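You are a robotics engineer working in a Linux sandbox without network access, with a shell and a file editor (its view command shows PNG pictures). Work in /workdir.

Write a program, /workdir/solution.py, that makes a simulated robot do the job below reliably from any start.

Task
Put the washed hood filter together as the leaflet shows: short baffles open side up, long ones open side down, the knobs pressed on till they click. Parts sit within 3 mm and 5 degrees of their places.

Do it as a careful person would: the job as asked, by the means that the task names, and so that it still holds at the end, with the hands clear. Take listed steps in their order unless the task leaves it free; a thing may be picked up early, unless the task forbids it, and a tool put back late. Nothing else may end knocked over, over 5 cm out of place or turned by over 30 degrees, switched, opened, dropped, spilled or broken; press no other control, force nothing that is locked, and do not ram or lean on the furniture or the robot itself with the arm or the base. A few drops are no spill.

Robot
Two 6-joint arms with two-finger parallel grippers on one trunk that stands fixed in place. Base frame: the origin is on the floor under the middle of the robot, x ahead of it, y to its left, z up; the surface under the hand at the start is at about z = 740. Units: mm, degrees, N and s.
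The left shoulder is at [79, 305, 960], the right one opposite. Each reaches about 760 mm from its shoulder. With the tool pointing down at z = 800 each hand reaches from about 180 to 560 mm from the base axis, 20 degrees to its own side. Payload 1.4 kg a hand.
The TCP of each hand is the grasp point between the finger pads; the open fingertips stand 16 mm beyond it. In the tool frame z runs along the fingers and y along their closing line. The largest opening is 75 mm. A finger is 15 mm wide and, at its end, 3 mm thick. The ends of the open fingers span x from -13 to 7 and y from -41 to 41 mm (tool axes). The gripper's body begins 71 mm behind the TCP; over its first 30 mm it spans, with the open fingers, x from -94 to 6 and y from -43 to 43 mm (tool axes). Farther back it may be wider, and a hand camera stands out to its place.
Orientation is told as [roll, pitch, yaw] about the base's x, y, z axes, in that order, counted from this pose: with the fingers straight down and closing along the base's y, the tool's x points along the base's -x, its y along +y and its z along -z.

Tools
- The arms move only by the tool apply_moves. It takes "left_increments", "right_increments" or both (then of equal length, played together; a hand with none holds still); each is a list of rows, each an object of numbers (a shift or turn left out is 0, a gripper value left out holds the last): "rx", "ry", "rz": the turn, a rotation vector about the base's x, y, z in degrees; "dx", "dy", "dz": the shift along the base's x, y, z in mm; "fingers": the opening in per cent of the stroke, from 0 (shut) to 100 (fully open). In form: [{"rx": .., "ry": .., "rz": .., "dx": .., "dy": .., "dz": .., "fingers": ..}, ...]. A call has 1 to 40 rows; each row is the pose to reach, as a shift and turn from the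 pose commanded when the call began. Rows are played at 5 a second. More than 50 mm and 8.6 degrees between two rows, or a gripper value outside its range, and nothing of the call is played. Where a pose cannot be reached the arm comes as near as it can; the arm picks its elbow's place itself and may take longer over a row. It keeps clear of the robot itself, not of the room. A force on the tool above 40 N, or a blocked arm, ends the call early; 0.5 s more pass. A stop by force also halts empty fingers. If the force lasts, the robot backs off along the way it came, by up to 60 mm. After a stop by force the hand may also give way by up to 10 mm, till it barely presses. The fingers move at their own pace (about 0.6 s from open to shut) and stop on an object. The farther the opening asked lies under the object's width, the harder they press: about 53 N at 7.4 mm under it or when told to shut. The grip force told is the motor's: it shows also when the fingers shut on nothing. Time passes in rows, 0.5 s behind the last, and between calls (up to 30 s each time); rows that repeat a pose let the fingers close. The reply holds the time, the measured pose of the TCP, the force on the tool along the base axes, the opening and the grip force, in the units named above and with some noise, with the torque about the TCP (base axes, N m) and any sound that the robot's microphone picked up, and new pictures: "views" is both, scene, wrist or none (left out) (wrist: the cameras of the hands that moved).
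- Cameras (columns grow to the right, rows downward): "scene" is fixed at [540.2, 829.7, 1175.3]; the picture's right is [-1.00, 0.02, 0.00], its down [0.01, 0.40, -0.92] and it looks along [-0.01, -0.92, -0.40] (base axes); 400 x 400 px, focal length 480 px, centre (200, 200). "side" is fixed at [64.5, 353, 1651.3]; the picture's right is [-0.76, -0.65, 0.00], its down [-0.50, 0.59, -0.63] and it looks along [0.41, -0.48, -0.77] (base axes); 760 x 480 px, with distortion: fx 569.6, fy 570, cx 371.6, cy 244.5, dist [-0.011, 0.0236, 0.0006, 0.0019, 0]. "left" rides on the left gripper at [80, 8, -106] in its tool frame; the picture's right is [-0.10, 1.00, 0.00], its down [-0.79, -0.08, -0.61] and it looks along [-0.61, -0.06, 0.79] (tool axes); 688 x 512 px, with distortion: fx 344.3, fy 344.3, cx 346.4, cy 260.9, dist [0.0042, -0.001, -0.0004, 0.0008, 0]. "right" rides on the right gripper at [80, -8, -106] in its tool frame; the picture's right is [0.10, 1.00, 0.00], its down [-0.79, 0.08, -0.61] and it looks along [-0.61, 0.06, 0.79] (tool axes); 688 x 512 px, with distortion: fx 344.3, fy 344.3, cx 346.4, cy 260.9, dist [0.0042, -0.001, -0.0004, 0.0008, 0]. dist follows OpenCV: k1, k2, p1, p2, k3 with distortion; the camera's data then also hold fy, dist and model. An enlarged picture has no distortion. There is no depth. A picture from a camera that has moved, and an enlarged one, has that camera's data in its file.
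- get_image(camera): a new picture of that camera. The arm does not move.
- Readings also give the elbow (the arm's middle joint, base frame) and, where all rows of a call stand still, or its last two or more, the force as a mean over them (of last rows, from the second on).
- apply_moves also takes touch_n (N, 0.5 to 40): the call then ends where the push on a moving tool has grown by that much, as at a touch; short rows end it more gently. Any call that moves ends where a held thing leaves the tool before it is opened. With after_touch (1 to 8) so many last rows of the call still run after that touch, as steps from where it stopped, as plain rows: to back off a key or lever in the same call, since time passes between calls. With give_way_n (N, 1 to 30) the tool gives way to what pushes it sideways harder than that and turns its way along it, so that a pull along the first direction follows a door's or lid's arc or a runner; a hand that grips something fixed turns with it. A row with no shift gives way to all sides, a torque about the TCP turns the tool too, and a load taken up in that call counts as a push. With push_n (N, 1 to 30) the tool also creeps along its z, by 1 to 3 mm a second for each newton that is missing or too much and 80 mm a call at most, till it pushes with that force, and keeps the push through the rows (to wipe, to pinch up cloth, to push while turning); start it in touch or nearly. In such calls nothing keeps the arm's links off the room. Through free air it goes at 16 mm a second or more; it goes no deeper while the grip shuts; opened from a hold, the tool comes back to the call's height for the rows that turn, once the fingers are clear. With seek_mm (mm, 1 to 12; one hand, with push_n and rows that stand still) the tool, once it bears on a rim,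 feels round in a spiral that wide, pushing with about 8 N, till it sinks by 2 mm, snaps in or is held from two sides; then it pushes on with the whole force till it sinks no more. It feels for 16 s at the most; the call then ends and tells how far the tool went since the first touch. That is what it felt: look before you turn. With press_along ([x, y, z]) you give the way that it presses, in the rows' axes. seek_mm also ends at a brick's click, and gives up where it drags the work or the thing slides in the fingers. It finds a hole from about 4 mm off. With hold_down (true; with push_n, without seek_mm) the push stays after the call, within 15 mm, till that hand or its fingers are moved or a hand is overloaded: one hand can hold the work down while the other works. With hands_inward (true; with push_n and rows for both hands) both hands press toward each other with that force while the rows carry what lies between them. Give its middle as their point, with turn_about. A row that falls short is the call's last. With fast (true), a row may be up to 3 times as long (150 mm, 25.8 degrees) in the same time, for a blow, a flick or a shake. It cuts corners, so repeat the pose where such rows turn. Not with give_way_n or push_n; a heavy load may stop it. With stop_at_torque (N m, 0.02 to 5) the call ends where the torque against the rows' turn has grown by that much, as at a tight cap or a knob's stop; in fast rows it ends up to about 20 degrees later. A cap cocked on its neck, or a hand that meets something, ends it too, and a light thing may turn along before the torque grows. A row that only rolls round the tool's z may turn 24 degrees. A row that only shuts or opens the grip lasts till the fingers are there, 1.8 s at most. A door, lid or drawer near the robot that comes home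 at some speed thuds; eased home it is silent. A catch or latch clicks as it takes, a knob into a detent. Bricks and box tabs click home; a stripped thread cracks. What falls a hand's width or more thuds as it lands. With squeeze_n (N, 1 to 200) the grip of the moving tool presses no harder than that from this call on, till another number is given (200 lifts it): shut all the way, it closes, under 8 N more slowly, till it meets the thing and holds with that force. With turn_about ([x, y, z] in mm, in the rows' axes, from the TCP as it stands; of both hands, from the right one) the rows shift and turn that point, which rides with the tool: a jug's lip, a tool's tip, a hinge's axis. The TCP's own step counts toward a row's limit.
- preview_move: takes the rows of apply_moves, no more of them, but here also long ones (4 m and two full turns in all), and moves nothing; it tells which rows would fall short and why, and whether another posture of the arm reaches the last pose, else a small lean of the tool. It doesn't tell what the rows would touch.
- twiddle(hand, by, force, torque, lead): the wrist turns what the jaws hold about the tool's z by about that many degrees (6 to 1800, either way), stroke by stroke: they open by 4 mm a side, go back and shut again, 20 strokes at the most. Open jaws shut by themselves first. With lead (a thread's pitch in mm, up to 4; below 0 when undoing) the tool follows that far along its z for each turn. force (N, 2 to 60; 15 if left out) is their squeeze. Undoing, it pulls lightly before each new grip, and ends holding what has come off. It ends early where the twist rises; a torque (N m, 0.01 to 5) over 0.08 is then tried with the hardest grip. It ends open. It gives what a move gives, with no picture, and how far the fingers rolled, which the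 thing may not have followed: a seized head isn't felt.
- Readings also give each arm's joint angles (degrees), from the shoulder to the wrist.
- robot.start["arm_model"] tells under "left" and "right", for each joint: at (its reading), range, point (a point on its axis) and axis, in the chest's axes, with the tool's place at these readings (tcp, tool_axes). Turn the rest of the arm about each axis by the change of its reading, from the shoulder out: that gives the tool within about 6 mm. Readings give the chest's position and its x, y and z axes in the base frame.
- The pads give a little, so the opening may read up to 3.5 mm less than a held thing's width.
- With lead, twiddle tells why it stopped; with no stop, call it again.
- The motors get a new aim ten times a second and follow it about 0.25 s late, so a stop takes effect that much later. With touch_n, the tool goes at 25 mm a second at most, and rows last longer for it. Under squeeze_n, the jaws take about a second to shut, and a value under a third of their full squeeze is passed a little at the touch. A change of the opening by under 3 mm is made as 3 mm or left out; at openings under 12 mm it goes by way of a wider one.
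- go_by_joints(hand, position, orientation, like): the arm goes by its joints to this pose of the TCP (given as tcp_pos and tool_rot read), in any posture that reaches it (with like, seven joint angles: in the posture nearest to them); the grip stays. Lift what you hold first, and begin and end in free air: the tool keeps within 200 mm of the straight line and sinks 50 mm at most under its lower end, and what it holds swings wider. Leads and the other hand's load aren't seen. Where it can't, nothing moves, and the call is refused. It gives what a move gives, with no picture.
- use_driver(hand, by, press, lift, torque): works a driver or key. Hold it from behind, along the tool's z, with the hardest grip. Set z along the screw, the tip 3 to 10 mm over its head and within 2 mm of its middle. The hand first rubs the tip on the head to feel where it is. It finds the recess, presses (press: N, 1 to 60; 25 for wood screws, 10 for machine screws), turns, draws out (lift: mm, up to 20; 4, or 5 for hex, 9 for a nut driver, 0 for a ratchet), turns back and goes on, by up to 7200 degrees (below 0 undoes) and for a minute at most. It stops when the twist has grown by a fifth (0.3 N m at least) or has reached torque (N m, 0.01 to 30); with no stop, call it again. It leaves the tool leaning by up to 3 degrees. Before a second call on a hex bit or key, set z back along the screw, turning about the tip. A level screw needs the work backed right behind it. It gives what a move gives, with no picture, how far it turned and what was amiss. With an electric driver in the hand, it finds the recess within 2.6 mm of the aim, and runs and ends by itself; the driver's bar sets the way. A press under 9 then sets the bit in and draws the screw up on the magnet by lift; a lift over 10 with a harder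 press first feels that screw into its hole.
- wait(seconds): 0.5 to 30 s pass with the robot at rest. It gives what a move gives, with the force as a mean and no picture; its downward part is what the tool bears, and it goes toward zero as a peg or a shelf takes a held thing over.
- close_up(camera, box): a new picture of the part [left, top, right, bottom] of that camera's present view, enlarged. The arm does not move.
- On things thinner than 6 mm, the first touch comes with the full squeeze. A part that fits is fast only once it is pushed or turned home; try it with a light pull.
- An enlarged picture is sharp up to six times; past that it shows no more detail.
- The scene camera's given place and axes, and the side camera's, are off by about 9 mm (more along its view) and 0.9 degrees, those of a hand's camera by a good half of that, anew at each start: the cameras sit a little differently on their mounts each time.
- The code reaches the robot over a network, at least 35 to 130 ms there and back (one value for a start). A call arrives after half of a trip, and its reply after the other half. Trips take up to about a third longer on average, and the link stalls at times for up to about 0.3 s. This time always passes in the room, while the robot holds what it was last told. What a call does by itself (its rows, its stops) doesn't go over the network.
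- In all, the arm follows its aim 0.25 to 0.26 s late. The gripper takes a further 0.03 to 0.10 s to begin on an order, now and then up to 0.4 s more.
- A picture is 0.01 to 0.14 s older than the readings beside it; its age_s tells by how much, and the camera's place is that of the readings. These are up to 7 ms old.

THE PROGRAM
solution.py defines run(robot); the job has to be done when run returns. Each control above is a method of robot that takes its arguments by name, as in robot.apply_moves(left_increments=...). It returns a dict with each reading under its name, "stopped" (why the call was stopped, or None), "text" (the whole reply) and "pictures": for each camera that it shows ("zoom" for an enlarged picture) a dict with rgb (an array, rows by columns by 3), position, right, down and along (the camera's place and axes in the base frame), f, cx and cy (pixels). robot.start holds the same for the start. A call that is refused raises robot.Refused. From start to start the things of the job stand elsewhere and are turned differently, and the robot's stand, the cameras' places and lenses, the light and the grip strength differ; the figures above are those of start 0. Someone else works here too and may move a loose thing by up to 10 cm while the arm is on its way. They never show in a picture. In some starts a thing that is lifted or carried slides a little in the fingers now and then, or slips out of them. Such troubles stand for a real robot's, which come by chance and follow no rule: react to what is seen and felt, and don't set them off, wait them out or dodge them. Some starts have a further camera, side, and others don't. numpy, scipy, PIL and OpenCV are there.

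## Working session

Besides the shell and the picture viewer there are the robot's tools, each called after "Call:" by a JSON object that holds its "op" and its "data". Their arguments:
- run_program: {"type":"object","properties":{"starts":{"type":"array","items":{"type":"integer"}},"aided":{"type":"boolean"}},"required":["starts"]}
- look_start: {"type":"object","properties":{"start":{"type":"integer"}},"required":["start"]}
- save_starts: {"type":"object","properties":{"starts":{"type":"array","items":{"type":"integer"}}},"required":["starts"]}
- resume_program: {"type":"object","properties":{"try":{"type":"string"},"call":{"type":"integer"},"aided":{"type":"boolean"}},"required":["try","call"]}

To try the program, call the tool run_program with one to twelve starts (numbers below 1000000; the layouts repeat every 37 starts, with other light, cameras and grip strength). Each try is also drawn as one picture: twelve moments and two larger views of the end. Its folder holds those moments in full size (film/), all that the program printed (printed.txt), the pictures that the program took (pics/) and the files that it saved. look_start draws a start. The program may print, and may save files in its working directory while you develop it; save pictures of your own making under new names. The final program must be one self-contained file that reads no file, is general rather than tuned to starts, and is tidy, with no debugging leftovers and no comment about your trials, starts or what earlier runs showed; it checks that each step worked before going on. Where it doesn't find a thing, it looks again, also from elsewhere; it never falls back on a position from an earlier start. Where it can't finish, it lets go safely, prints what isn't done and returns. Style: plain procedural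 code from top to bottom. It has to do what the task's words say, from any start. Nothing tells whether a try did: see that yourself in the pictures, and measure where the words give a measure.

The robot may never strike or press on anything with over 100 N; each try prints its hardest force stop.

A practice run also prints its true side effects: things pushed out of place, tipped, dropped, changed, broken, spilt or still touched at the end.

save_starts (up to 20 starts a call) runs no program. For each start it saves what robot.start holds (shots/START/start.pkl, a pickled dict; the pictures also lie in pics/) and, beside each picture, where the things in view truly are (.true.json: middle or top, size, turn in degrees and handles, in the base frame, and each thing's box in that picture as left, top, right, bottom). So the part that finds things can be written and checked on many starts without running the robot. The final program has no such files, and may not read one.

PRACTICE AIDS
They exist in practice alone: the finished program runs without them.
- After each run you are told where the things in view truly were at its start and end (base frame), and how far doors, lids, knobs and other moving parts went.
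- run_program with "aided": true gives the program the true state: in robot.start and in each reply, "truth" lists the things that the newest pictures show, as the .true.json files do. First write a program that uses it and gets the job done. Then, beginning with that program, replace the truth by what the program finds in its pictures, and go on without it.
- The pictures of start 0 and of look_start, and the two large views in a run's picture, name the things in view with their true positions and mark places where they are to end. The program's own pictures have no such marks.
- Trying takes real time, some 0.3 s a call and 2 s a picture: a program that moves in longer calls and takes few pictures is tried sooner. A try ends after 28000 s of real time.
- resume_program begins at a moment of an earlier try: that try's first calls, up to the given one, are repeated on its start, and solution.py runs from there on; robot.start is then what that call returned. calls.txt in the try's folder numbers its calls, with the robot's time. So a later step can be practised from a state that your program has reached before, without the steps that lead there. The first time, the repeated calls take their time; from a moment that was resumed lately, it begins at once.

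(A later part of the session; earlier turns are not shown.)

```bash
cd /workdir; cat src/b_vision.py
```

```text
# ---------------------------------------------------------------- fitting shapes to a picture

def shot_of(picture):
    """A hand's picture without its distortion, its colours balanced on the grey of the gripper."""
    up = np.array([picture[axis][2] for axis in ("right", "down", "along")])
    f, centre = picture["f"], np.array([picture["cx"], picture["cy"]]) - 0.5
    lens = [np.array([[f, 0, centre[0]], [0, fy, centre[1]], [0, 0, 1]]) for fy in (picture.get("fy", f), f)]
    maps = cv2.initUndistortRectifyMap(lens[0], np.array(picture.get("dist", [0] * 5), float), None, lens[1],
                                       picture["rgb"].shape[1::-1], cv2.CV_32F)
    rgb = cv2.remap(picture["rgb"], *maps, cv2.INTER_CUBIC, borderMode=cv2.BORDER_REPLICATE)
    cast = np.median(rgb[476:510, 220:450], axis=(0, 1)) + 1
    rgb = np.float32(rgb * (cast.mean() / cast))
    tone = cv2.GaussianBlur(np.log(rgb + 25), (0, 0), 0.7)
    return Record(rgb=rgb, f=f, centre=centre, size=np.array(rgb.shape[1::-1]), up=up, tone=tone,
                  grey=np.clip((0.44 - np.ptp(tone, axis=2)) / 0.2, 0.02, 1), explained=np.zeros_like(tone[..., 0]))


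def pixels(shot, points):
    return shot.centre + shot.f * points[:, :2] / np.maximum(points[:, 2:], 1)


def in_picture(shot, points):
    u = pixels(shot, points)
    return (points[:, 2] > 15) & (u > 3).all(1) & (u < shot.size - 4).all(1)


def entry(solids, T, points, grow=0):
    """At what share of the way from the camera to each point a body at T is met; all in the camera's axes."""
    back = inv(T)
    rays, first = points @ back[:3, :3].T, np.full(len(points), np.inf)
    for s in solids:
        slope = s.planes[:, :3] @ rays.T + 1e-9
        t = -(s.planes @ back[:, 3] - grow)[:, None] / slope
        into = np.where(slope < 0, t, 0).max(0, initial=0)
        first = np.where(into < np.minimum(first, np.where(slope > 0, t, np.inf).min(0, initial=np.inf)), into, first)
    return first


def behind(solids, T, points, grow):
    return entry(solids, T, points, grow) < 1


def visible(shot, form, T, screens):
    """The edge points that show. Screens are (bodies, pose, margin) that may stand before them."""
    points, rays = apply(T, form.points), form.points - inv(T)[:3, 3]
    front1, front2 = np.sum(rays * form.n1, 1) < 0, np.sum(rays * form.n2, 1) < 0
    crease = front1 & (np.sum(form.n1 * form.n2, 1) < 0.9)
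    index = np.flatnonzero(((front1 != front2) | crease) & in_picture(shot, points))
    for solids, place, grow in list(screens) + [(form.solids, T, -0.15)]:
        index = index[~behind(solids, place, points[index], grow)]
    return index


def edges_of(shot, form, T, index, prior):
    """Where these edge points lie in the picture, and how they move across the edge with the pose."""
    points, along = apply(T, form.points[index]), form.along[index] @ T[:3, :3].T
    depth = points[:, 2:]
    tangent = along[:, :2] - points[:, :2] * along[:, 2:] / depth
    length = norm(tangent, axis=1, keepdims=True) + 1e-9
    tangent /= length
    normal = tangent[:, ::-1] * (-1, 1)
    slope = (np.c_[normal, -np.sum(normal * points[:, :2], 1)[:, None] / depth] * shot.f / depth) @ T[:3, :3]
    J = np.c_[slope, np.radians(np.cross(form.points[index], slope))]
    n1, n2, up = form.n1[index], form.n2[index], shot.up @ T[:3, :3]
    upper, lower = np.where((n1 @ up > n2 @ up)[:, None], [n1, n2], [n2, n1])
    on_top = upper @ up > 0.5
    inward = on_top * np.sign(np.sum(slope * (upper * np.sum(n1 * n2, 1, keepdims=True) - lower), 1))
    weight = form.weight[index] * np.where(on_top, 1, 0.6) * np.minimum(1, length * shot.f / depth)[:, 0]
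    leverage = weight * np.sum(J @ inv((J.T * weight) @ J + 30 * inv(prior)) * J, 1)
    return Record(at=pixels(shot, points), tangent=tangent, normal=normal, J=J, weight=weight,
                  inward=inward[:, None], share=(weight / weight.sum() + leverage / leverage.sum()) / 2)


def contrast(shot, edges, reach):
    """The strength of the picture's edges, every half pixel across each of the shape's edges.

    Also how much each counts: half if it is explained otherwise, and at a top face as far as that side is grey.
    """
    def sample(image, across, along):
        u = (edges.at + along * edges.tangent)[:, None] + across[..., None] * edges.normal[:, None]
        return cv2.remap(image, np.float32(u), None, cv2.INTER_LINEAR, borderMode=cv2.BORDER_REPLICATE)

    across = np.arange(-reach - 0.5, reach + 0.6, 0.5)
    tone = sum(sample(shot.tone, across, k) for k in range(-2, 3)) / 5
    grey = np.where(edges.inward, sample(shot.grey, across[1:-1] + 2 * edges.inward, 0), 1)
    return norm(tone[:, 2:] - tone[:, :-2], axis=2), grey * (1 - sample(shot.explained, across[1:-1], 0) / 2)


def rough_fit(shot, form, T, prior, screens, seed):
    """The best of many poses drawn round T."""
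    random = np.random.default_rng(seed)
    edges = edges_of(shot, form, T, random.permutation(visible(shot, form, T, screens))[:500], prior)
    spread = np.sqrt(np.sum(edges.J @ prior * edges.J, 1))
    reach = int(np.clip(3 * np.percentile(spread, 95), 8, 60))
    strength, grey = contrast(shot, edges, reach)
    strength = np.float32(grey * strength / (strength + 0.08))
    tries = random.normal(size=(4000, 6)) @ np.linalg.cholesky(prior).T
    for blur in np.geomspace(reach / 6, 0.8, 7):
        ridge = cv2.GaussianBlur(strength, (0, 1), 2 * blur) - cv2.GaussianBlur(strength, (0, 1), 8 * blur)
        ridge[:, [0, -1]] = 0
        column = np.clip(np.rint(2 * (tries @ edges.J.T + reach)), 0, 4 * reach).astype(int)
        score = ridge[np.arange(len(ridge)), column] @ edges.share
        score = score / max(score.max(), 1e-6) - 0.01 * np.sum(tries @ inv(prior) * tries, 1)
        best = tries[np.argsort(-score)[:50]]
        near = inv((edges.J.T * edges.share) @ edges.J / (0.6 * blur) ** 2 + 4 * inv(prior))
        tries = np.vstack([best, np.repeat(best, 20, 0) + random.normal(size=(1000, 6)) @ np.linalg.cholesky(near).T])
    return T @ twist(best[0])


def fine_fit(shot, form, T, expected, prior, screens):
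    """Draws the shape's edges onto the picture's. Gives the pose, a score, and the pose's covariance."""
    for reach, widths in ((6, np.geomspace(3, 1.2, 8)), (4, (1.2, 1, 0.8, 0.7, 0.6, 0.6))):
        index = visible(shot, form, T, screens)
        if len(index) < 12:
            return Record(pose=T, score=0, covariance=prior)
        edges = edges_of(shot, form, T, index, prior)
        strength, grey = contrast(shot, edges, reach)
        a, b, c = strength[:, :-2], strength[:, 1:-1], strength[:, 2:]
        vertex = np.clip(0.5 * (a - c) / np.minimum(a - 2 * b + c, -1e-9), -0.5, 0.5)
        offset = 0.5 * (np.arange(1, 4 * reach) + vertex) - reach
        clear = np.maximum(b - 0.012, 0) * ((b > a) & (b >= c))
        clear = grey[:, 1:-1] * clear / (clear + 0.04)
        step, gone = np.zeros(6), between(expected, T)
        for width in widths:
            miss = offset - (edges.J @ step)[:, None]
            match = clear * np.exp(-0.5 * (miss / width) ** 2)
            total = match.sum(1) + 1e-9
            weighted = edges.J.T * edges.weight * total / (total + 0.25) / (2 * width) ** 2
            covariance = inv(weighted @ edges.J + inv(prior))
            step += covariance @ (weighted @ (np.sum(match * miss, 1) / total) - inv(prior) @ (step + gone))
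        T = T @ twist(step)
    match = (clear * np.exp(-0.5 * miss ** 2)).max(1)
    return Record(pose=T, score=match @ edges.share, covariance=covariance)


def fit(shot, form, T, prior, screens=()):
    if len(visible(shot, form, T, screens)) < 12:
        return Record(pose=T, score=0, covariance=prior)
    starts = [T] + [rough_fit(shot, form, T, prior, screens, seed) for seed in range(2)]
    fits = [fine_fit(shot, form, start, T, 4 * prior, screens) for start in starts]
    return max(fits, key=lambda f: f.score - 0.006 * between(T, f.pose) @ inv(prior) @ between(T, f.pose))


def camera_mount(reply, hand):
    """Where the camera sits on the tool, measured from the fingertips in its own picture."""
    picture = reply["pictures"][hand]
    left, _, right = np.linalg.svd(np.c_[picture["right"], picture["down"], picture["along"]])
    camera = pose(picture["position"])
    camera[:3, :3] = left @ right
    tips = shape(finger_solids(reply[hand + "_width"]), 2)
    tips.weight *= np.clip((tips.points[:, 2] + 30) / 30, 1e-3, 1)
    shot, T = shot_of(picture), inv(camera) @ read_tool(reply, hand)
    shot.up = T[:3, 2]
    return inv(fit(shot, tips, T, np.diag(np.square([4, 4, 5, 0.08, 0.08, 0.08]))).pose)


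# ---------------------------------------------------------------- spotting things by their colour

CELL = 2.5
GRID = np.stack(np.meshgrid(np.arange(170, 830, CELL), np.arange(-650, 700, CELL), indexing="ij"), -1)
SHOWS_AT = {"frame": 14, "short": 7, "long": 12.8, "bar": 5.5, "knob": 14}   # height of the face seen from above

def zones(kind, x, y):
    """The parts of a thing's outline seen from above: those on it and those round it."""
    x, y, (length, width, _) = np.abs(x), np.abs(y), SHAPES[kind].high
    if kind == "knob":
        return [np.hypot(x, y) < 9], [np.abs(np.hypot(x, y) - 22) < 4]
    if kind == "frame":
        return ([(np.abs(x - 83) < 13) & (y < 125), (np.abs(y - 132) < 7) & (x < 90)],
                [(np.abs(x - 116) < 8) & (y < 140), (np.abs(y - 157) < 8) & (x < 100)])
    on = y < width - 3
    return ([on & (x < length - 3), on & (np.abs(x - length + 9) < 6)],
            [(np.abs(y - width - 9) < 4) & (x < length), on & (np.abs(x - length - 9) < 6)])


def stencil(kind, yaw):
    half = int(norm(SHAPES[kind].high[:2]) / CELL) + 10
    x, y = np.mgrid[-half:half + 1, -half:half + 1] * CELL
    c, s = np.cos(np.radians(yaw)), np.sin(np.radians(yaw))
    on, around = zones(kind, c * x + s * y, c * y - s * x)
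    return [np.float32(sum(z / z.sum() for z in group) / len(group) / 2) for group in (on, around)]


def from_above(shot, eye, height, screens):
    """The picture laid onto a level plane: how metallic and how dark each cell is, zero where unseen."""
    points = apply(inv(eye), np.c_[GRID.reshape(-1, 2), np.full(GRID.size // 2, height)])
    seen = in_picture(shot, points) & (norm(points, axis=1) < 2.2 * (eye[2, 3] - height))
    for solids, place, grow in screens:
        seen[seen] = ~behind(solids, place, points[seen], grow)
    u = pixels(shot, points).reshape(GRID.shape).astype(np.float32)
    rgb = cv2.remap(cv2.GaussianBlur(shot.rgb, (0, 0), 1), u, None, cv2.INTER_LINEAR) + np.float32(1)
    seen, light = seen.reshape(GRID.shape[:2]), rgb.max(2)
    dark = np.clip((0.55 - light / (np.median(light[seen]) if seen.any() else 255)) / 0.1, -1, 1)
    metal = np.minimum(np.clip((rgb.min(2) / light - 0.75) / 0.06, -1, 1), -dark)
    return np.float32(metal * seen), np.float32(dark * seen), np.float32(seen)


def spot(shot, eye, kind, screens, least, unseen=0):
    """Level poses at which the picture shows something like this kind of thing, each with a score.

    Up to a third of the outline that is out of sight counts as unseen: 1 for it, -1 against it.
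    """
    def under(layer, weights):
        return cv2.filter2D(layer, -1, weights, borderType=cv2.BORDER_CONSTANT)

    metal, dark, seen = from_above(shot, eye, REST_Z + SHOWS_AT[kind], screens)
    yaws = [0] if kind == "knob" else np.arange(-90, 90, 2 if kind == "bar" else 4)
    scores = []
    for yaw in yaws:
        on, around = stencil(kind, yaw)
        inside = under(np.maximum(dark, np.minimum(metal, 0)) if kind == "knob" else metal, on)
        score = inside - under(dark if kind == "knob" else metal, around)
        if unseen:
            score += unseen * np.minimum(1 - under(seen, on + around), 0.33)
        scores.append(score * (inside > 0.15))
    best, which, found = np.max(scores, 0), np.argmax(scores, 0), []
    while best.max() > least and len(found) < 8:
        cell = np.unravel_index(best.argmax(), best.shape)
        T = pose((*GRID[cell], REST_Z), (0, 0, yaws[which[cell]]))
        found.append((best[cell], T))
        best[(np.abs((GRID - GRID[cell]) @ T[:2, :2]) < SHAPES[kind].high[:2] + 12).all(2)] = 0
    return found


# ---------------------------------------------------------------- what is known, and how well

# An arm's error: its base's pose, its joints' zeros, their sag and play under weight, and its tool's pose.
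ARM_SPREAD = np.r_[4, 4, 4, 0.6, 0.6, 0.6, [1.5] * 6, [0.15] * 6, [0.2] * 6, 3, 3, 3, 1.5, 1.5, 1.5]
ARM_DRIFT = np.r_[[0] * 24, 0.5, 0.5, 0.5, 0.1, 0.1, 0.1]    # what 200 mm of travel add to it
ARM_RATTLE = 0.12 * (np.arange(30) == 6)                     # no weight takes up the first joint's play
ON_TRAY = (15, 15, 0.3, 0.2, 0.1, 6)
SLID = np.array([7, 1, 4, 2, 8, 1])                          # how far a part may slide in the fingers


def begin(robot):
    kinds = ["frame"] + [kind for kind, places in PLACES.items() for _ in places]
    things = [Record(kind=kind, form=SHAPES[kind], pose=None, home=None, holder=None, place=None, lost=True, fast=False,
                     match=np.inf, refuted=[], slot=np.arange(6) + 60 + 6 * i) for i, kind in enumerate(kinds)]
    arms = {hand: Record(slot=np.arange(30) + 30 * i, mount=camera_mount(robot.start, hand), clarity=0.6,
                         command=joints_for(hand, read_tool(robot.start, hand)), slack=0, trim=0, misses=[],
                         last_look=read_tool(robot.start, hand)) for i, hand in enumerate(HANDS)}
    spread = np.r_[ARM_SPREAD, ARM_SPREAD, np.ones(6 * len(things))]
    return Record(robot=robot, reply=robot.start, heard="", arms=arms, things=things, frame=things[0],
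                  state=np.zeros(len(spread)), covariance=np.diag(spread ** 2))


def joints(job, hand):
    return joints_for(hand, read_tool(job.reply, hand), straightest=1)


def tool(job, hand, q=None, state=None):
    """The true pose of the tool at these readings of the joints."""
    q = joints(job, hand) if q is None else q
    base, zero, sag, play, tip = (job.state if state is None else state)[job.arms[hand].slot].reshape(5, 6)
    root, torques = pose(shoulder(hand)), gravity_torques(hand, q)
    q = q + zero + sag * torques + play * np.tanh(torques / 0.1)
    return root @ twist(base) @ inv(root) @ forward(hand, q) @ twist(tip)


def aim(job, hand, T):
    """The readings of the joints at which the tool truly is at T."""
    q = joints_for(hand, T)
    for _ in range(2):
        q = joints_for(hand, forward(hand, q) @ inv(tool(job, hand, q)) @ T)
    return q


def camera(job, hand, state=None):
    return tool(job, hand, state=state) @ job.arms[hand].mount


def where(job, thing, state=None):
    """A thing's pose in the base frame. Its own pose is kept in the axes of its holder: a hand or the frame."""
    own = thing.pose if state is None else thing.pose @ twist(state[thing.slot])
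    if thing.holder == "frame":
        return where(job, job.frame, state) @ own
    return tool(job, thing.holder, state=state) @ own if thing.holder else own


def suppose(job, thing, T, spread, holder=None):
    """Forgets what was known about a thing's pose and starts anew from T."""
    thing.pose, thing.holder, thing.lost = T, holder, False
    job.covariance[thing.slot] = job.covariance[:, thing.slot] = 0
    doubt(job, thing, spread)


def doubt(job, thing, spread):
    job.covariance[thing.slot, thing.slot] += np.square(spread) * (1, 1, 1, 1, 1, thing.kind != "knob") + 1e-3


def lose(job, thing):
    """Keeps only the pose at which a thing was last believed to be."""
    thing.pose, thing.holder, thing.place, thing.lost = where(job, thing), None, None, True


def refute(job, thing):
    """Gives up a part as lost because it could not be taken where it seemed to lie."""
    lose(job, thing)
    thing.refuted.append(thing.pose)


def known(job):
    return [thing for thing in job.things if not (thing.lost or thing.holder == "frame" and job.frame.lost)]


def middle(T, thing):
    return apply(T, (0, 0, thing.form.high[2] / 2))


def levelled(T, thing):
    """The upright pose on the table under a part at T."""
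    return pose((*middle(T, thing)[:2], REST_Z), (0, 0, heading(T)))


def covers(job, thing, point, margin=8):
    """Whether a point lies over or under a thing that stands upright."""
    T = where(job, thing)
    return bool((np.abs(apply(inv(T), (*point[:2], T[2, 3]))[:2]) < thing.form.high[:2] + margin).all())


def listen(job, reply):
    job.heard += "".join(line for line in reply["text"].splitlines() if line.startswith("heard"))
    return reply


def photo(job, hand):
    arm, now = job.arms[hand], read_tool(job.reply, hand)
    travel = min(norm(between(arm.last_look, now) * (1, 1, 1, 3, 3, 3)) / 200 + 0.05, 2)
    job.covariance[arm.slot, arm.slot] += travel * ARM_DRIFT ** 2 + ARM_RATTLE ** 2
    arm.last_look = now
    shot = shot_of(listen(job, job.robot.get_image(camera=hand))["pictures"][hand])
    shot.hand = hand
    return shot


def screens_in(job, shot, things, grow=0.7):
    back = inv(camera(job, shot.hand))
    return ([(hand_solids(job.reply[hand + "_width"]), back @ tool(job, hand), 1.5) for hand in HANDS]
            + [(thing.form.solids, back @ where(job, thing), grow) for thing in things])


def track(job, shot, thing, found=None, leeway=30):
    """Looks for a thing where it is expected, at most about leeway beside that, and learns from the fit."""
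    def view(state):
        return inv(camera(job, shot.hand, state)) @ where(job, thing, state)

    arm = job.arms[shot.hand]
    expected, J = view(job.state), np.zeros((6, len(job.state)))
    for i in {*thing.slot, *job.frame.slot, *arm.slot, *job.arms.get(thing.holder, arm).slot}:
        J[:, i] = between(expected, view(job.state + 0.01 * (np.arange(len(job.state)) == i))) / 0.01
    ray = np.r_[inv(expected)[:3, 3], 0, 0, 0]
    blur = np.diag(np.square([0.15, 0.15, 0.15, 0.1, 0.1, 0.1]))
    blur += np.outer(ray, ray) * (0.002 if thing is job.frame else 0.005) ** 2
    spread = J @ job.covariance @ J.T
    if found is None:
        beside = np.diag([1, 1, 1, 0, 0, 1.5]) - np.outer(ray, ray) / (ray @ ray)
        screens = screens_in(job, shot, [other for other in known(job) if other is not thing])
        found = fit(shot, thing.form, expected, inv(inv(spread + 4 * blur) + beside / leeway ** 2), screens)
        if thing.holder in HANDS and found.score < 0.85 * arm.clarity:
            slid = fit(shot, thing.form, expected, spread + np.diag(SLID ** 2), screens)
            if slid.score > max(found.score + 0.08, 0.7 * arm.clarity):
                doubt(job, thing, SLID)
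                return track(job, shot, thing, slid)
    surprise, total = between(expected, found.pose), spread + found.covariance + blur
    if found.score < 0.62 * arm.clarity or surprise @ inv(total) @ surprise > 45:
        return False
    if thing is job.frame:
        arm.clarity += 0.2 * (found.score + 0.04 - arm.clarity)
    gain = job.covariance @ J.T @ inv(total)
    job.state += gain @ surprise
    job.covariance -= gain @ total @ gain.T
    for other in job.things:
        if other.pose is not None:
            other.pose = other.pose @ twist(job.state[other.slot])
        job.state[other.slot] = 0
    return True


def find_frame(job, shot):
    """Enters the frame if the picture shows it. The camera may still be tilted some degrees from its reading."""
    frame, screens, spots = job.frame, screens_in(job, shot, []), []
    for tilt in (-6, -3, 0, 3, 6):
        eye = camera(job, shot.hand) @ spin(x=tilt)
        spots += [(score, inv(eye) @ T, T) for score, T in spot(shot, eye, "frame", screens, 0.4)]
    inside = [thing for thing in job.things if thing.holder == "frame"]
    prior = np.diag(np.square([10, 10, 12, 3, 3, 3]))
    for _, seen_at, T in sorted(spots, key=lambda s: -s[0])[:6]:
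        if frame.pose is not None and T[:3, 0] @ frame.pose[:3, 0] < 0:
            seen_at, T = seen_at @ spin(z=180), T @ spin(z=180)
        found = Record(pose=seen_at)
        for spread in (prior, prior / 9):
            contents = [(thing.form.solids, found.pose @ thing.pose, 0.7) for thing in inside]
            found = fit(shot, frame.form, found.pose, spread, screens + contents)
        if found.score > 0.68 * job.arms[shot.hand].clarity:
            suppose(job, frame, T, (40, 40, 0.3, 0.2, 0.1, 8) if frame.pose is None else (40, 40, 2, 1, 1, 8))
            frame.lost = not track(job, shot, frame, found)
            if not frame.lost:
                return


def enter_parts(job, shot):
    """Enters the parts that the picture shows on their trays. Where two kinds fit, the better match stays."""
    eye, screens, spots = camera(job, shot.hand), screens_in(job, shot, []), []
    for kind in PLACES:
        least, unseen = {"bar": (0.68, 0.5), "knob": (0.7, 0)}.get(kind, (0.76, -1))
        spots += [(score, kind, T) for score, T in spot(shot, eye, kind, screens, least, unseen)]
    for score, kind, T in sorted(spots, key=lambda s: -s[0]):
        there = [thing for thing in known(job) if covers(job, thing, T[:3, 3])]
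        new = next((thing for thing in job.things if thing.kind == kind and thing.pose is None), None)
        if there and there[0].kind == kind:
            there[0].match = max(there[0].match, score)
            track(job, shot, there[0])
        elif new and all(other.match < score for other in there):
            for other in there:
                other.lost = True
            suppose(job, new, T, ON_TRAY)
            new.match, fits = score, track(job, shot, new, leeway=3)
            for other in there:
                other.lost = False
            for mistaken in there if fits else [new]:
                mistaken.pose, mistaken.lost = None, True
```

```bash
cd /workdir; cat src/b_w_find.py; cat dev/wrap.py; cat dev/extra_std.py; cat dev/extra_resume.py
```

```text
# ---------------------------------------------------------------- finding a lost part

def swollen(mask, size):
    return cv2.dilate(np.uint8(mask), np.ones((size, size))) > 0


def edge_marks(shot, form, T, screens):
    """The pixels on and beside a shape's visible edges."""
    index, marks = visible(shot, form, T, screens), np.zeros(shot.grey.shape, np.uint8)
    ends = [pixels(shot, apply(T, form.points[index] + reach * form.along[index])) for reach in (-1.5, 1.5)]
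    cv2.polylines(marks, list(np.int32(np.rint(np.stack(ends, 1)))), False, 1)
    return swollen(marks, 5)


def take_stock(job, shot, kind):
    """Notes for each pixel what the known things explain, and whether it has the colour of metal."""
    shot.eye, shot.screens = camera(job, shot.hand), screens_in(job, shot, known(job))
    shot.pixels = np.float32(np.stack(np.meshgrid(*map(np.arange, shot.size)), -1))
    shot.rays = np.dstack([(shot.pixels - shot.centre) / shot.f, np.ones(shot.grey.shape)])
    depths = [entry(solids, T, shot.rays.reshape(-1, 3)).reshape(shot.grey.shape) for solids, T, _ in shot.screens]
    shot.depth, shot.light, shot.colour = np.min(depths, 0), shot.tone.max(2), np.ptp(shot.tone, axis=2)
    black = [True] * len(HANDS) + [thing.kind == "knob" for thing in known(job)]
    shot.black = swollen(np.isfinite(np.compress(black, depths, 0)).any(0), 15)
    shot.stray = (shot.colour < 0.17) & (shot.light > np.median(shot.light) - 0.3) & ~swollen(np.isfinite(shot.depth), 7)
    shot.lines = cv2.Canny(np.uint8(np.clip(110 * (shot.tone - 3.3), 0, 255)), 14, 28, L2gradient=True) > 0
    for i, thing in enumerate(known(job) if kind != "knob" else [], len(HANDS)):
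        shot.explained[edge_marks(shot, thing.form, shot.screens[i][1], shot.screens[:i] + shot.screens[i + 1:])] = 1


def at_height(shot, u, height):
    """The points at this height over the table that show at these pixels."""
    rays = np.c_[(u - shot.centre) / shot.f, np.ones(len(u))] @ shot.eye[:3, :3].T
    return shot.eye[:3, 3] + rays * (REST_Z + height - shot.eye[2, 3]) / np.minimum(rays[:, 2:], -0.01)


def knob_guesses(shot):
    """Poses of a knob at the patches of its size that are darkest against what is round them."""
    def ring(radius, image):
        spokes = [np.float32(shot.pixels + scale[..., None] * u) for u in circle(radius, 0)[::2, :2]]
        return np.sort([cv2.remap(image, u, None, cv2.INTER_LINEAR, borderMode=cv2.BORDER_REPLICATE) for u in spokes], 0)

    fall, light, guesses = -shot.rays @ shot.up, cv2.GaussianBlur(shot.light, (0, 0), 1.5), []
    scale = shot.f * fall / (shot.eye[2, 3] - REST_Z - 20)
    dark = ring(18, light)[1:9].mean(0) - ring(8.5, light + 2 * np.maximum(shot.colour - 0.3, 0))[6:11].mean(0)
    dark *= ~shot.black & (fall > 0.5)
    for _ in range(3):
        _, darkest, _, u = cv2.minMaxLoc(dark)
        cv2.circle(dark, u, 25, 0, -1)
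        heights = (10, 26, 42) if swollen(np.isfinite(shot.depth), 25)[u[::-1]] else (10,)
        for height in heights * (darkest > 0.28):
            T = pose(at_height(shot, np.array([u]), height)[0] - (0, 0, 10))
            guesses += [(T @ lying("knob", turn), (4, 4, 4, 12, 12, 0.1)) for turn in [pose()] + TIPPED["knob"]]
    return guesses


def edge_guesses(shot, kind):
    """Poses of a baffle or bar along the longest straight edges of metal that nothing explains."""
    def mean_along(image, ends):
        u = np.clip(np.linspace(*ends, 30), 0, shot.size - 1).astype(int)
        return image[u[:, 1], u[:, 0]].mean()

    lines, edges = cv2.createLineSegmentDetector().detect(np.uint8(np.clip(shot.rgb.min(2), 0, 255)))[0], []
    for ends in () if lines is None else lines.reshape(-1, 2, 2):
        (a, b), across = at_height(shot, ends, 20), (ends[1] - ends[0])[::-1] * (4, -4) / norm(ends[1] - ends[0])
        grey = max(mean_along(shot.grey, ends + across), mean_along(shot.grey, ends - across))
        length = norm(b - a) * grey * (1 - mean_along(shot.explained, ends))
        if length > 25 and max(a[0], b[0]) < 780 and max(norm(p - shot.eye[:3, 3]) for p in (a, b)) < 550:
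            edges.append((length, a, b))
    half, width, _ = SHAPES[kind].high
    guesses = []
    for _, a, b in sorted(edges, key=lambda edge: -edge[0])[:6]:
        T = pose((a + b) / 2 - (0, 0, 13), (0, 0, np.degrees(np.arctan2(*(b - a)[1::-1]))))
        spare = half - norm(b - a) / 2
        guesses += [(T @ pose((along, side * width, 0)) @ lying(kind, turn), (8, 6, 8, 18, 5, 2))
                    for along in ((-spare, spare) if spare > 12 else (0,))
                    for side in (-0.8, 0.8) for turn in [pose()] + TIPPED[kind]]
    return guesses


def wrong_shading(shot, kind, T):
    """From 0 to 1: a baffle's flat side is evenly lit, whereas its hollow side darkens toward the walls."""
    if kind not in WEB:
        return 0
    web = apply(T, [(x, y, WEB[kind] + 0.7) for y in range(-12, 13, 3) for x in range(-64, 65, 8)])
    u = tuple(np.clip(pixels(shot, web), 0, shot.size - 1).astype(int).T[::-1])
    seen = (in_picture(shot, web) & (web[:, 2] < shot.depth[u])).reshape(9, -1).all(0)
    if not seen.any():
        return 0.5
    light, eye = shot.light[u].reshape(9, -1)[:, seen], inv(T)[1:3, 3]
    hollow = eye[1] / norm(eye) * (1 if kind == "short" else -1)
    return abs(hollow) * np.clip((0.08 - np.ptp(np.median(light - light.mean(0), 1))) / 0.04 * np.sign(hollow), 0, 1)


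def contact(job, thing, T):
    """How deep a part at T sinks into the table or the known things; below zero, how far it is clear of them."""
    corners = apply(T, thing.form.corners)
    depths = [REST_Z - corners[:, 2].min()]
    for other in known(job):
        P = where(job, other)
        depths += [depth_in(other.form.solids, apply(inv(P), corners)).max(),
                   depth_in(thing.form.solids, apply(inv(T) @ P, other.form.points[::2])).max()]
    return max(depths)


def merit(job, shot, thing, found):
    """How well a fit explains the picture: by its edges, and by what lies within and round its outline."""
    T, form = shot.eye @ found.pose, thing.form
    u = np.clip(pixels(shot, apply(found.pose, form.corners)), 0, shot.size - 1).astype(int)[:, ::-1]
    part = tuple(slice(max(low - 9, 0), high + 10) for low, high in zip(u.min(0), u.max(0)))
    scene = shot.depth[part]
    inside = entry(form.solids, found.pose, shot.rays[part].reshape(-1, 3)).reshape(scene.shape) < scene
    around = swollen(inside, 9 if thing.kind == "knob" else 15) & ~swollen(inside, 4)
    others = [middle(where(job, other), other) for other in known(job) if other is not job.frame]
    if not around.any() or any(norm(middle(T, thing) - other) < 14 for other in others):
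        return 0
    shown = len(visible(shot, form, found.pose, shot.screens)) / (len(visible(shot, form, found.pose, [])) + 1)
    shown *= in_picture(shot, apply(found.pose, form.points)).mean()
    adrift = max(0, abs(contact(job, thing, T) + 1) - 4)
    value = found.score * min(1, 0.1 + 1.1 * shown) - 0.025 * adrift - 0.04 * (T[2, 2] < 0.7)
    if thing.kind == "knob":
        darker = np.percentile(shot.light[part][around], 25) - np.percentile(shot.light[part][inside], 75)
        return value + 0.5 * min(darker, 0.4) - 0.15
    plain = ~swollen(~inside, 5) & ~edge_marks(shot, form, found.pose, shot.screens)[part]
    value -= (shot.lines[part][plain].sum() + 2) / (plain.sum() + 20) + 0.3 * (1 - shot.grey[part][inside].mean())
    value += 0.1 * shot.stray[part][inside].mean() - 0.6 * shot.stray[part][around].mean()
    return value - 0.1 * wrong_shading(shot, thing.kind, found.pose)


def try_pose(job, shot, thing, T, prior):
    found = fit(shot, thing.form, inv(shot.eye) @ T, prior, shot.screens)
    discount = 0.04 * sum(alike(thing, shot.eye @ found.pose, P) for P in thing.refuted)
    return Record(pose=shot.eye @ found.pose, covariance=found.covariance,
                  merit=merit(job, shot, thing, found) / job.arms[shot.hand].clarity - discount)


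def alike(thing, A, B):
    return norm(middle(A, thing) - middle(B, thing)) < 6 and A[:3, 2] @ B[:3, 2] > 0.97


def distinct(thing, tried, count):
    """The best of the tried poses that differ from each other."""
    best = []
    for found in sorted(tried, key=lambda found: -found.merit):
        if found.merit > 0.45 and not any(alike(thing, found.pose, other.pose) for other in best):
            best.append(found)
    return best[:count]


def candidates(job, shot, thing):
    """The poses at which the picture may show a lost part, the likeliest first."""
    def attempt(guesses):
        return [try_pose(job, shot, thing, T, np.diag(np.square(spread))) for T, spread in guesses]

    kind, centre = thing.kind, pose(middle(pose(), thing))
    take_stock(job, shot, kind)
    if kind == "knob":
        return distinct(thing, attempt(knob_guesses(shot)), 10)
    spots = [T for _, T in spot(shot, shot.eye, kind, screens_in(job, shot, known(job), 4), 0.6, 0.5)[:3]]
    level = [T @ lying(kind, turn) for T in spots for turn in [pose()] + TIPPED[kind]]
    level += [thing.pose] + [job.frame.pose @ place for place in PLACES[kind]]
    tried = attempt(edge_guesses(shot, kind) + [(T, (8, 5, 5, 8, 3, 3)) for T in level])
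    tried += attempt((found.pose @ centre @ spin(x=roll) @ inv(centre), (8, 6, 6, 8, 4, 2))
                     for found in distinct(thing, tried, 3) for roll in range(30, 360, 30))
    return distinct(thing, tried, 10)


def find_again(job, thing, looks):
    """Enters a lost part at the pose that two pictures, each with its candidates, bear out best."""
    leeway, best = np.diag(np.square([2.5, 2.5, 2.5, 1, 0.7, 0.7])), 2 * 0.62
    for (_, options), (shot, _) in (looks, looks[::-1]):
        for found in options:
            checked = try_pose(job, shot, thing, found.pose, 4 * found.covariance + leeway)
            if found.merit + checked.merit > best:
                best = found.merit + checked.merit
                suppose(job, thing, checked.pose, (4, 4, 3, 4, 2.5, 2))
"""dev wrapper: logs calls, tracks and plans"""
import sys, pickle, time, traceback, numpy as np, cv2
np.set_printoptions(precision=1,suppress=True,linewidth=200)
class Proxy:
    def __init__(s,robot,log):
        s.r=robot; s.start=robot.start; s.Refused=robot.Refused; s.log=log; s.n=0; s.keep('start',{},robot.start)
    def keep(s,name,kw,r):
        d=dict(r); d['pictures']={c:{**p,'rgb':cv2.imencode('.png',p['rgb'],[cv2.IMWRITE_PNG_COMPRESSION,1])[1]} for c,p in (r.get('pictures') or {}).items() if c in('left','right','zoom')}
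        s.log['calls'].append((name,kw,d))
    def __getattr__(s,name):
        def f(**kw):
            if s.n>s.log.get('cap',900): raise SystemError('call cap')
            t0=time.time(); cutk=None
            if name=='apply_moves' and s.log.get('drop') is not None:
                (key,rows),=kw.items(); u=s.log.pop('drop'); cutk=int(min(len(rows),4+u*(len(rows)-2))); w=s.log['calls'][-1][2][key.split('_')[0]+'_width']
                kw={key:[dict(x,fingers=(w+22)/.75) if i>=cutk-2 else x for i,x in enumerate(rows[:cutk])]}; s.r.apply_moves(**kw); s.log['say'](f"   INJECT row {cutk} of {len(rows)}"); kw={key:[{'fingers':0}]}
            r=getattr(s.r,name)(**kw)
            if cutk: r=dict(r,stopped='injected: the held thing left the tool')
            s.log.setdefault('dt',[]).append((name,time.time()-t0,r.get('t'))); s.n+=1; s.keep(name,kw,r)
            if r.get('stopped'): s.log['say'](f"   STOP {r['stopped']}")
            for l in r.get('text','').splitlines():
                if not l.startswith(('stops so far','stopped in','left_','right_','chest','t:','taken','left joints','right joints')) and l.strip(): s.log['say']('   TEXT '+l[:260]); continue
                if 'sound' in l.lower() or 'click' in l.lower() or 'thud' in l.lower(): s.log['say']('   HEARD '+l[:150])
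            return r
        return f
def instrument(m,log,robot):
    say=log['say']; G={}
    def wrap(name,before=None,after=None):
        f=getattr(m,name,None)
        if f is None: return
        def g(*a,**k):
            if before: before(*a,**k)
            r=f(*a,**k)
            if after: after(r,*a,**k)
            return r
        setattr(m,name,g)
    nm=lambda job,t:f"{t.kind}{[i for i,x in enumerate(job.things) if x is t][0]}"
    wrap('begin',after=lambda r,*a:log.__setitem__('job',r))
    wrap('fit',after=lambda r,shot,form,T,prior,screens=():G.update(fit=(r,T,prior,screens)))
    def tr(r,job,shot,thing,found=None,*a,**k):
        f,T,prior,scr=G['fit']; f=found or f; d=m.between(T,f.pose)
        log['tracks'].append(dict(call=robot.n,kind=thing.kind,name=nm(job,thing),T0=T,T=f.pose,score=f.score,ok=r,prior=prior,cov=f.covariance,held=thing.holder if thing.holder in m.HANDS else None,hand=shot.hand,scr=[(s,p,g) for s,p,g in scr],world=m.where(job,thing),frame=job.frame.pose,state=job.state.copy()))
        if f.score>0 or thing is not job.frame: say(f"     #{len(log['tracks'])-1} {shot.hand[0]} {nm(job,thing)}{'*' if thing.holder in m.HANDS else ''} {'ok' if r else 'NO'} {f.score:.2f} {d if found is None else 'new'}")
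    wrap('track',after=tr)
    def snap(r,job,hand): log.setdefault('snaps',{})[robot.n]=pickle.dumps(dict(things=[{k:v for k,v in vars(t).items() if k!='form'} for t in job.things],state=job.state,cov=np.float32(job.covariance) if any(t.lost for t in job.things) else None))
    wrap('photo',after=snap)
    def st(r,job,hand,T,*a,**k): say(f"    settle n={robot.n-G['n']} {m.between(T,m.tool(job,hand))[:3]@T[:3,:3].T}")
    wrap('settle',lambda *a,**k:G.update(n=robot.n),st)
    def gdesc(g): return f"g={g[:3,3]} z={g[:3,2]*10}"
    inframe=lambda job,t:m.between(job.frame.pose,m.where(job,t))
    wrap('pick',lambda job,t,p:say(f" pick {p.hand} {nm(job,t)} at {m.where(job,t)[:3,3]} up={m.where(job,t)[2,2]:.2f} {gdesc(p.grasp)} price {p.price:.1f}"),lambda r,job,t,p:say(f"  picked {r} w={job.reply[p.hand+'_width']}"))
    for n in('put_in','put_by'): wrap(n,lambda job,t,p,*a,n=n:say(f" {n} {nm(job,t)} to {(a[0] if a else p.goal)[:3,3]}"),lambda r,job,t,p,*a:say(f"  put {inframe(job,t)} lost={t.lost} holder={t.holder}"))
    def lu(r,job,t,p,goal,h,*a): say(f"   lined {r} "+str(m.between(m.raised(job.frame.pose@goal,h),m.where(job,t)))+" sd "+str(np.sqrt(np.diag(job.covariance)[t.slot])))
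    wrap('line_up',after=lu)
    rnd=np.random.default_rng(int(abs(robot.start['left_tcp_pos'][0])*10)+getattr(m,'SEED',0))
    def inj(r,job,t,p):
        if r and G.get('dropped') is not t and rnd.random()<getattr(m,'DROP',{}).get(t.kind,0): log['drop']=rnd.random()**.7; G['dropped']=t
    wrap('pick',after=inj)
    off=lambda job,hand,T:(m.tool(job,hand)-T)[:3,3]
    wrap('lower',after=lambda r,job,hand,T,*a:say(f"   lowered {r} {off(job,hand,T)} F={job.reply[hand+'_wrist_force']}"))
    wrap('press_on',after=lambda r,job,hand,T,*a:say(f"   pressed {r} {off(job,hand,T)} F={job.reply[hand+'_wrist_force']}"))
    def mv(r,job,hand,P,opening=None,force=None):
        if force is not None: say(f"    force {np.array(force)} at {m.tool(job,hand)[:3,3]} off {off(job,hand,P[-1])} F={job.reply[hand+'_wrist_force']}")
        elif np.max(np.abs(job.arms[hand].trim))>1.75: say(f"    TRIM {hand} {job.arms[hand].trim}")
    wrap('move',after=mv)
    def wr(r,job,t,T):
        if np.abs(r-T).max()>.01: say(f"    TILT {m.between(T,r)}")
    wrap('within_reach',after=wr)
    wrap('drag',lambda job,t,p:say(f" drag {p.hand} {nm(job,t)} at {t.pose[:3,3]} by {p.pull} price {p.price:.1f}"))
    wrap('search',lambda job,t,near,*a:say(f" SEARCH {nm(job,t)} near {near}"),lambda r,job,t,*a:say(f"  FOUND {r} {m.between(np.eye(4),m.where(job,t)) if r else ''}"))
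    wrap('fill',lambda job,k,P,*a:say(f"FILL {k} {P[:3,3]} t={job.reply['t']:.0f}"),lambda r,*a:log['res'].append(bool(r)))
    wrap('review',after=lambda r,job,k:say(f"REVIEW {k} {r} "+' '.join(str(m.between(t.place,t.pose)[:3]) for t in job.things if t.kind==k and t.place is not None)))
    wrap('survey',after=lambda r,job:say(f"SURVEY {len(r)} "+' '.join(f"{t.kind[0]}{t.pose[:2,3].round()}" for t in m.known(job))))
def go(m,robot,entry=None):
    log=dict(calls=[],tracks=[],res=[]); out=open('trace.txt','w',buffering=1); t0=time.time()
    px=None
    log['say']=lambda s:print(f"{px.n if px else 0:4d} {s}",file=out)
    px=Proxy(robot,log); instrument(m,log,px)
    try: (entry or m.run)(px)
    except Exception: log['say'](traceback.format_exc()); print(traceback.format_exc()[-600:])
    finally:
        print('res',''.join('+' if r else '-' for r in log['res']),'calls',px.n,'real',round(time.time()-t0),'in calls',round(sum(d[1] for d in log.get('dt',[]))),'cpu',round(time.process_time())); log.pop('say'); job=log.pop('job',None)
        if job is not None: job.robot=None; job.reply=None; log['job']=job
        pickle.dump(log,open('log.pkl','wb'))
DROP={}; SEED=1
_search=search
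def search(job,thing,near,*a):
    job.searches=getattr(job,'searches',0)+1
    if job.searches>30: raise SystemError('too many searches')
    job.views=0
    r=_search(job,thing,near,*a); job.views=-999
    return r
_look_at=look_at
def look_at(job,*a,**k):
    job.views=getattr(job,'views',-999)+1
    if job.views>14: raise SystemError('search too long')
    return _look_at(job,*a,**k)
CASES='013_start0_670 013_start14_169 013_start5_167 017_start12_366 017_start14_195 017_start19_446 017_start6_216 017_start6_233 017_start4_171'.split()
def _run(robot):
    import pickle
    def off(c):
        r=pickle.load(open(f'/workdir/dev/cases/{c}.pkl','rb'))['job'].reply
        return norm(np.subtract(r['left_tcp_pos']+r['right_tcp_pos'],robot.start['left_tcp_pos']+robot.start['right_tcp_pos']))
    c=min(CASES,key=off); print(c,round(off(c),1)); c=pickle.load(open(f'/workdir/dev/cases/{c}.pkl','rb')); job=c['job']
    job.robot=robot; job.reply=robot.start; robot.log['job']=job
    for t in job.things:
        t.form=SHAPES[t.kind]; t.refuted=[]
        if t.place is not None: t.place=[P for P in PLACES[t.kind] if np.allclose(P,t.place,atol=1)][0]
    for h,a in job.arms.items(): a.command=joints(job,h); a.slack=a.trim=0; a.misses=[]
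    th=job.things[c['i']]; parts=[t for t in job.things if t.kind==th.kind]
    supply=np.mean([t.home[:3,3] for t in parts],axis=0)
    place=[P for P in sorted(PLACES[th.kind],key=lambda P:-norm((job.frame.pose@P)[:3,3]-supply)) if not any(t.place is P for t in parts)][0]
    if search(job,th,th.pose[:3,3]):
        others=[t for t in parts if t is not th and t.place is None]
        for t in others: t.place=0
        print('filled',fill(job,th.kind,place))
```

```bash
cd /workdir; grep -nE "force|pressed|lined|settle|TILT|snap|put_in|pick" runs/022_start19/trace.txt | sed -n 1,110p | cut -c1-170
```

```text
6:   4  pick left knob13 at [521.9  -3.3 766. ] up=0.54 g=[-2.6  0.  21.7] z=[ 2.6 -0.  -9.7] price 5.7
9:   8     settle n=2 [ 0.7 -0.2 -0.3]
12:  11     settle n=2 [-0.5  1.   0. ]
13:  12   picked True w=20.5
19:  18  pick left knob13 at [427.6 374.4 744.7] up=1.00 g=[-0.  -2.4 20.6] z=[ 0.   3.4 -9.4] price 0.3
22:  23     settle n=3 [ 0.   0.2 -0.5]
25:  27     settle n=3 [ 1.   0.2 -0. ]
26:  28   picked True w=20.5
27:  28  put_in knob13 to [-88.7 132.2  28.2]
30:  32     settle n=2 [-0.3 -0.2 -0.1]
33:  33    lined True [-0.1 -0.5  2.3  0.1 -0.1 -0.1] sd [0.8 0.2 0.6 0.7 0.6 0. ]
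34:  35     settle n=2 [-0.2 -0.1 -0.3]
35:  36     force [ 0  0 -4] at [459.7 138.4 800.9] off [-1.2 -0.2 -1.9] F=[-5.3, 2.7, 5.2]
36:  37     force [ 0  0 -4] at [460.2 138.4 800.9] off [-4.8  1.4 -0. ] F=[-4.4, 1.5, 6.1]
37:  38     force [ 0  0 -4] at [460.8 138.  801.1] off [-8.1  2.6  0.2] F=[-4.4, 2.8, 3.8]
38:  39     force [ 0  0 -4] at [462.5 137.5 801.3] off [-9.6  3.3  0.2] F=[3.2, -1.2, 5.8]
39:  40     force [ 0  0 -4] at [461.3 138.4 801.5] off [ 0.8 -0.4  0.2] F=[5.5, -3.2, 3.1]
40:  41     force [ 0  0 -4] at [459.7 138.5 801.7] off [ 5.7 -3.   0.2] F=[3.1, -1.4, 2.3]
41:  42     force [ 0  0 -4] at [460.3 138.9 800.7] off [-0.6  0.3 -0.9] F=[-7.0, 2.0, 5.4]
42:  43     force [ 0  0 -4] at [460.6 138.2 800.8] off [-4.5  1.3  0.1] F=[-6.7, 3.0, 5.2]
43:  44     force [ 0  0 -4] at [461.1 137.7 800.9] off [-7.7  2.2  0.1] F=[-3.7, 0.9, 6.0]
44:  45     force [0 0 0] at [461.1 137.3 802.3] off [ 0.  -0.4  1.4] F=[-4.0, 2.3, -0.5]
45:  45    pressed False [-3.  -0.  10.3] F=[-4.0, 2.3, -0.5]
48:  49     settle n=2 [-0.8  1.2 -0.8]
51:  50    lined True [-0.9 -0.   1.7 -0.1  0.3 -0. ] sd [0.7 0.2 0.5 0.6 0.5 0.1]
52:  52     settle n=2 [ 0.  -0.4  0. ]
53:  53     force [ 0  0 -4] at [456.6 140.4 801. ] off [-1.8  0.1 -2. ] F=[-3.6, 0.5, 4.0]
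54:  54     force [ 0  0 -4] at [457.5 140.9 801.2] off [-4.9  2.2  0.2] F=[1.4, -0.3, 4.1]
55:  55     force [ 0  0 -4] at [459.  139.3 801.5] off [-7.4  2.2  0.3] F=[2.7, -0.6, 0.3]
56:  56     force [ 0  0 -4] at [463.1 139.6 801. ] off [-7.3  4.1 -0.5] F=[-4.4, 2.1, 6.2]
57:  57     force [ 0  0 -4] at [464.2 138.4 801.1] off [-8.6  3.9  0.1] F=[-3.7, 2.2, 7.7]
58:  58     force [ 0  0 -4] at [462.9 139.  801.3] off [ 1.7 -0.2  0.2] F=[3.1, -1.0, 3.6]
59:  59     force [ 0  0 -4] at [461.1 139.6 801.6] off [ 6.4 -2.2  0.3] F=[1.1, -0.8, 1.7]
60:  60     force [ 0  0 -4] at [461.8 140.4 800.5] off [ 0.1  1.4 -1.1] F=[-2.7, 1.1, 6.7]
61:  61     force [ 0  0 -4] at [462.1 139.1 800.9] off [-3.8  1.7  0.4] F=[-4.0, 1.8, 4.3]
62:  62     force [ 0  0 -4] at [462.5 137.8 801. ] off [-7.1  1.9  0. ] F=[1.3, 1.2, 5.8]
63:  63     force [0 0 0] at [465.2 136.8 803.7] off [ 2.7 -1.   2.8] F=[6.2, -2.5, -0.7]
64:  63    pressed False [ 0.3 -0.9 11.7] F=[6.2, -2.5, -0.7]
67:  67     settle n=2 [-0.3  0.1  0.6]
70:  68    lined True [ 0.1  0.3  3.1  0.1 -0.  -0.1] sd [0.7 0.2 0.5 0.6 0.5 0.1]
71:  69     settle n=1 [ 0.2 -0.   0.1]
72:  70     force [ 0  0 -4] at [460.3 137.3 800.7] off [-0.7  0.9 -2.3] F=[0.9, -0.5, 3.4]
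73:  71     force [ 0  0 -4] at [460.6 136.7 800.5] off [-4.3  1.9 -0.1] F=[-2.8, 0.9, 4.7]
74:  72     force [ 0  0 -4] at [461.9 137.3 800.5] off [-7.   4.1 -0. ] F=[-4.0, 1.8, 5.9]
75:  73     force [ 0  0 -4] at [462.9 135.4 800.4] off [-10.1   3.9  -0.1] F=[1.6, 0.1, 6.2]
76:  74     force [ 0  0 -4] at [461.9 136.7 801.2] off [0.5 0.4 0.8] F=[3.3, -0.8, 4.1]
77:  75     force [ 0  0 -4] at [460.7 136.1 801.4] off [ 5.8 -2.8  0.2] F=[6.9, -1.6, 1.1]
78:  76     force [ 0  0 -4] at [461.  136.3 800.4] off [-0.9  0.2 -1. ] F=[-4.4, 1.0, 4.6]
79:  77     force [ 0  0 -4] at [461.9 137.  800.3] off [-4.1  2.6 -0.1] F=[-3.7, 1.5, 6.3]
80:  78     force [ 0  0 -4] at [462.2 135.8 800.4] off [-7.6  3.   0.1] F=[-3.0, 1.2, 5.9]
81:  79     force [0 0 0] at [461.8 136.4 802.3] off [-0.4  0.6  1.9] F=[6.7, -1.4, -1.5]
82:  79    pressed False [-3.3  1.6 10.4] F=[6.7, -1.4, -1.5]
85:  83     settle n=2 [ 0.3 -0.3  1.1]
88:  84    lined True [ 0.8  0.   3.6  0.  -0.4  0.1] sd [0.7 0.2 0.5 0.6 0.5 0.1]
89:  87     settle n=3 [ 0.5 -0.5  0.5]
90:  88     force [ 0  0 -4] at [459.4 142.8 801. ] off [-1.9  1.5 -2.4] F=[4.7, -2.4, 4.7]
91:  89     force [ 0  0 -4] at [459.4 142.3 800.6] off [-5.9  2.6 -0.4] F=[-3.9, 1.4, 4.0]
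92:  90     force [ 0  0 -4] at [461.  141.6 800.7] off [-8.3  3.5  0. ] F=[-0.3, 0.7, 6.5]
93:  91     force [ 0  0 -4] at [464.9 139.5 800.4] off [-8.5  3.  -0.3] F=[-5.3, 2.5, 5.5]
94:  92     force [ 0  0 -4] at [463.9 140.3 801.2] off [ 2.1 -0.8  0.7] F=[3.6, -1.0, 3.3]
95:  93     force [ 0  0 -4] at [462.9 140.7 801.1] off [ 7.6 -2.9 -0. ] F=[2.9, -2.2, 3.4]
96:  94     force [ 0  0 -4] at [463.1 140.1 800.5] off [ 0.8 -0.8 -0.7] F=[-5.9, 2.5, 4.6]
97:  95     force [ 0  0 -4] at [463.4 140.5 800.7] off [-3.   1.3  0.2] F=[-3.7, 0.9, 5.1]
98:  96     force [ 0  0 -4] at [464.  140.7 800.6] off [-6.2  2.9 -0.1] F=[-6.7, 2.5, 5.0]
99:  97     force [0 0 0] at [465.3 140.5 802.4] off [ 1.3 -0.1  1.9] F=[1.1, -0.8, -0.1]
100:  97    pressed False [-0.2  0.9 10.5] F=[1.1, -0.8, -0.1]
103: 101     settle n=2 [-2.   1.  -2.4]
106: 103     settle n=1 [-0.1 -0.3 -0.1]
109: 104    lined True [ 0.  -0.2 -0.2 -0.1  0.   0. ] sd [0.6 0.2 0.5 0.5 0.5 0.1]
110: 106     settle n=2 [0.1 0.5 0.7]
111: 107     force [ 0  0 -4] at [457.1 139.8 801.3] off [-1.9  1.5 -2.5] F=[7.3, -2.7, 2.3]
112: 108     force [ 0  0 -4] at [457.4 139.4 800.6] off [-5.6  2.7 -0.6] F=[-3.9, 1.9, 5.3]
113: 109     force [ 0  0 -4] at [460.6 138.5 800.6] off [-6.4  3.4 -0. ] F=[-5.4, 1.8, 5.2]
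114: 110     force [ 0  0 -4] at [466.  136.3 799.9] off [-4.9  2.8 -0.7] F=[-1.5, -0.2, 2.9]
115: 111     force [ 0  0 -4] at [467.4 136.2 793.8] off [-5.9  3.7 -6.1] F=[-3.4, 1.4, 3.0]
116: 112     force [ 0  0 -8] at [467.1 137.3 792.1] off [-0.3  1.1 -1.7] F=[-1.7, 0.4, 8.9]
117: 113     force [  0   0 -12] at [466.9 137.6 791. ] off [-0.2  0.3 -1.1] F=[1.6, -1.4, 13.3]
118: 114    TEXT heard: snap
119: 114     force [  0   0 -16] at [466.6 138.1 789.3] off [-0.2  0.5 -1.7] F=[-0.6, -0.2, 16.9]
120: 115     force [0 0 0] at [467.9 138.6 793. ] off [1.3 0.4 3.7] F=[-0.9, -0.6, -2.3]
121: 115    pressed True [2.5 2.9 1. ] F=[-0.9, -0.6, -2.3]
```

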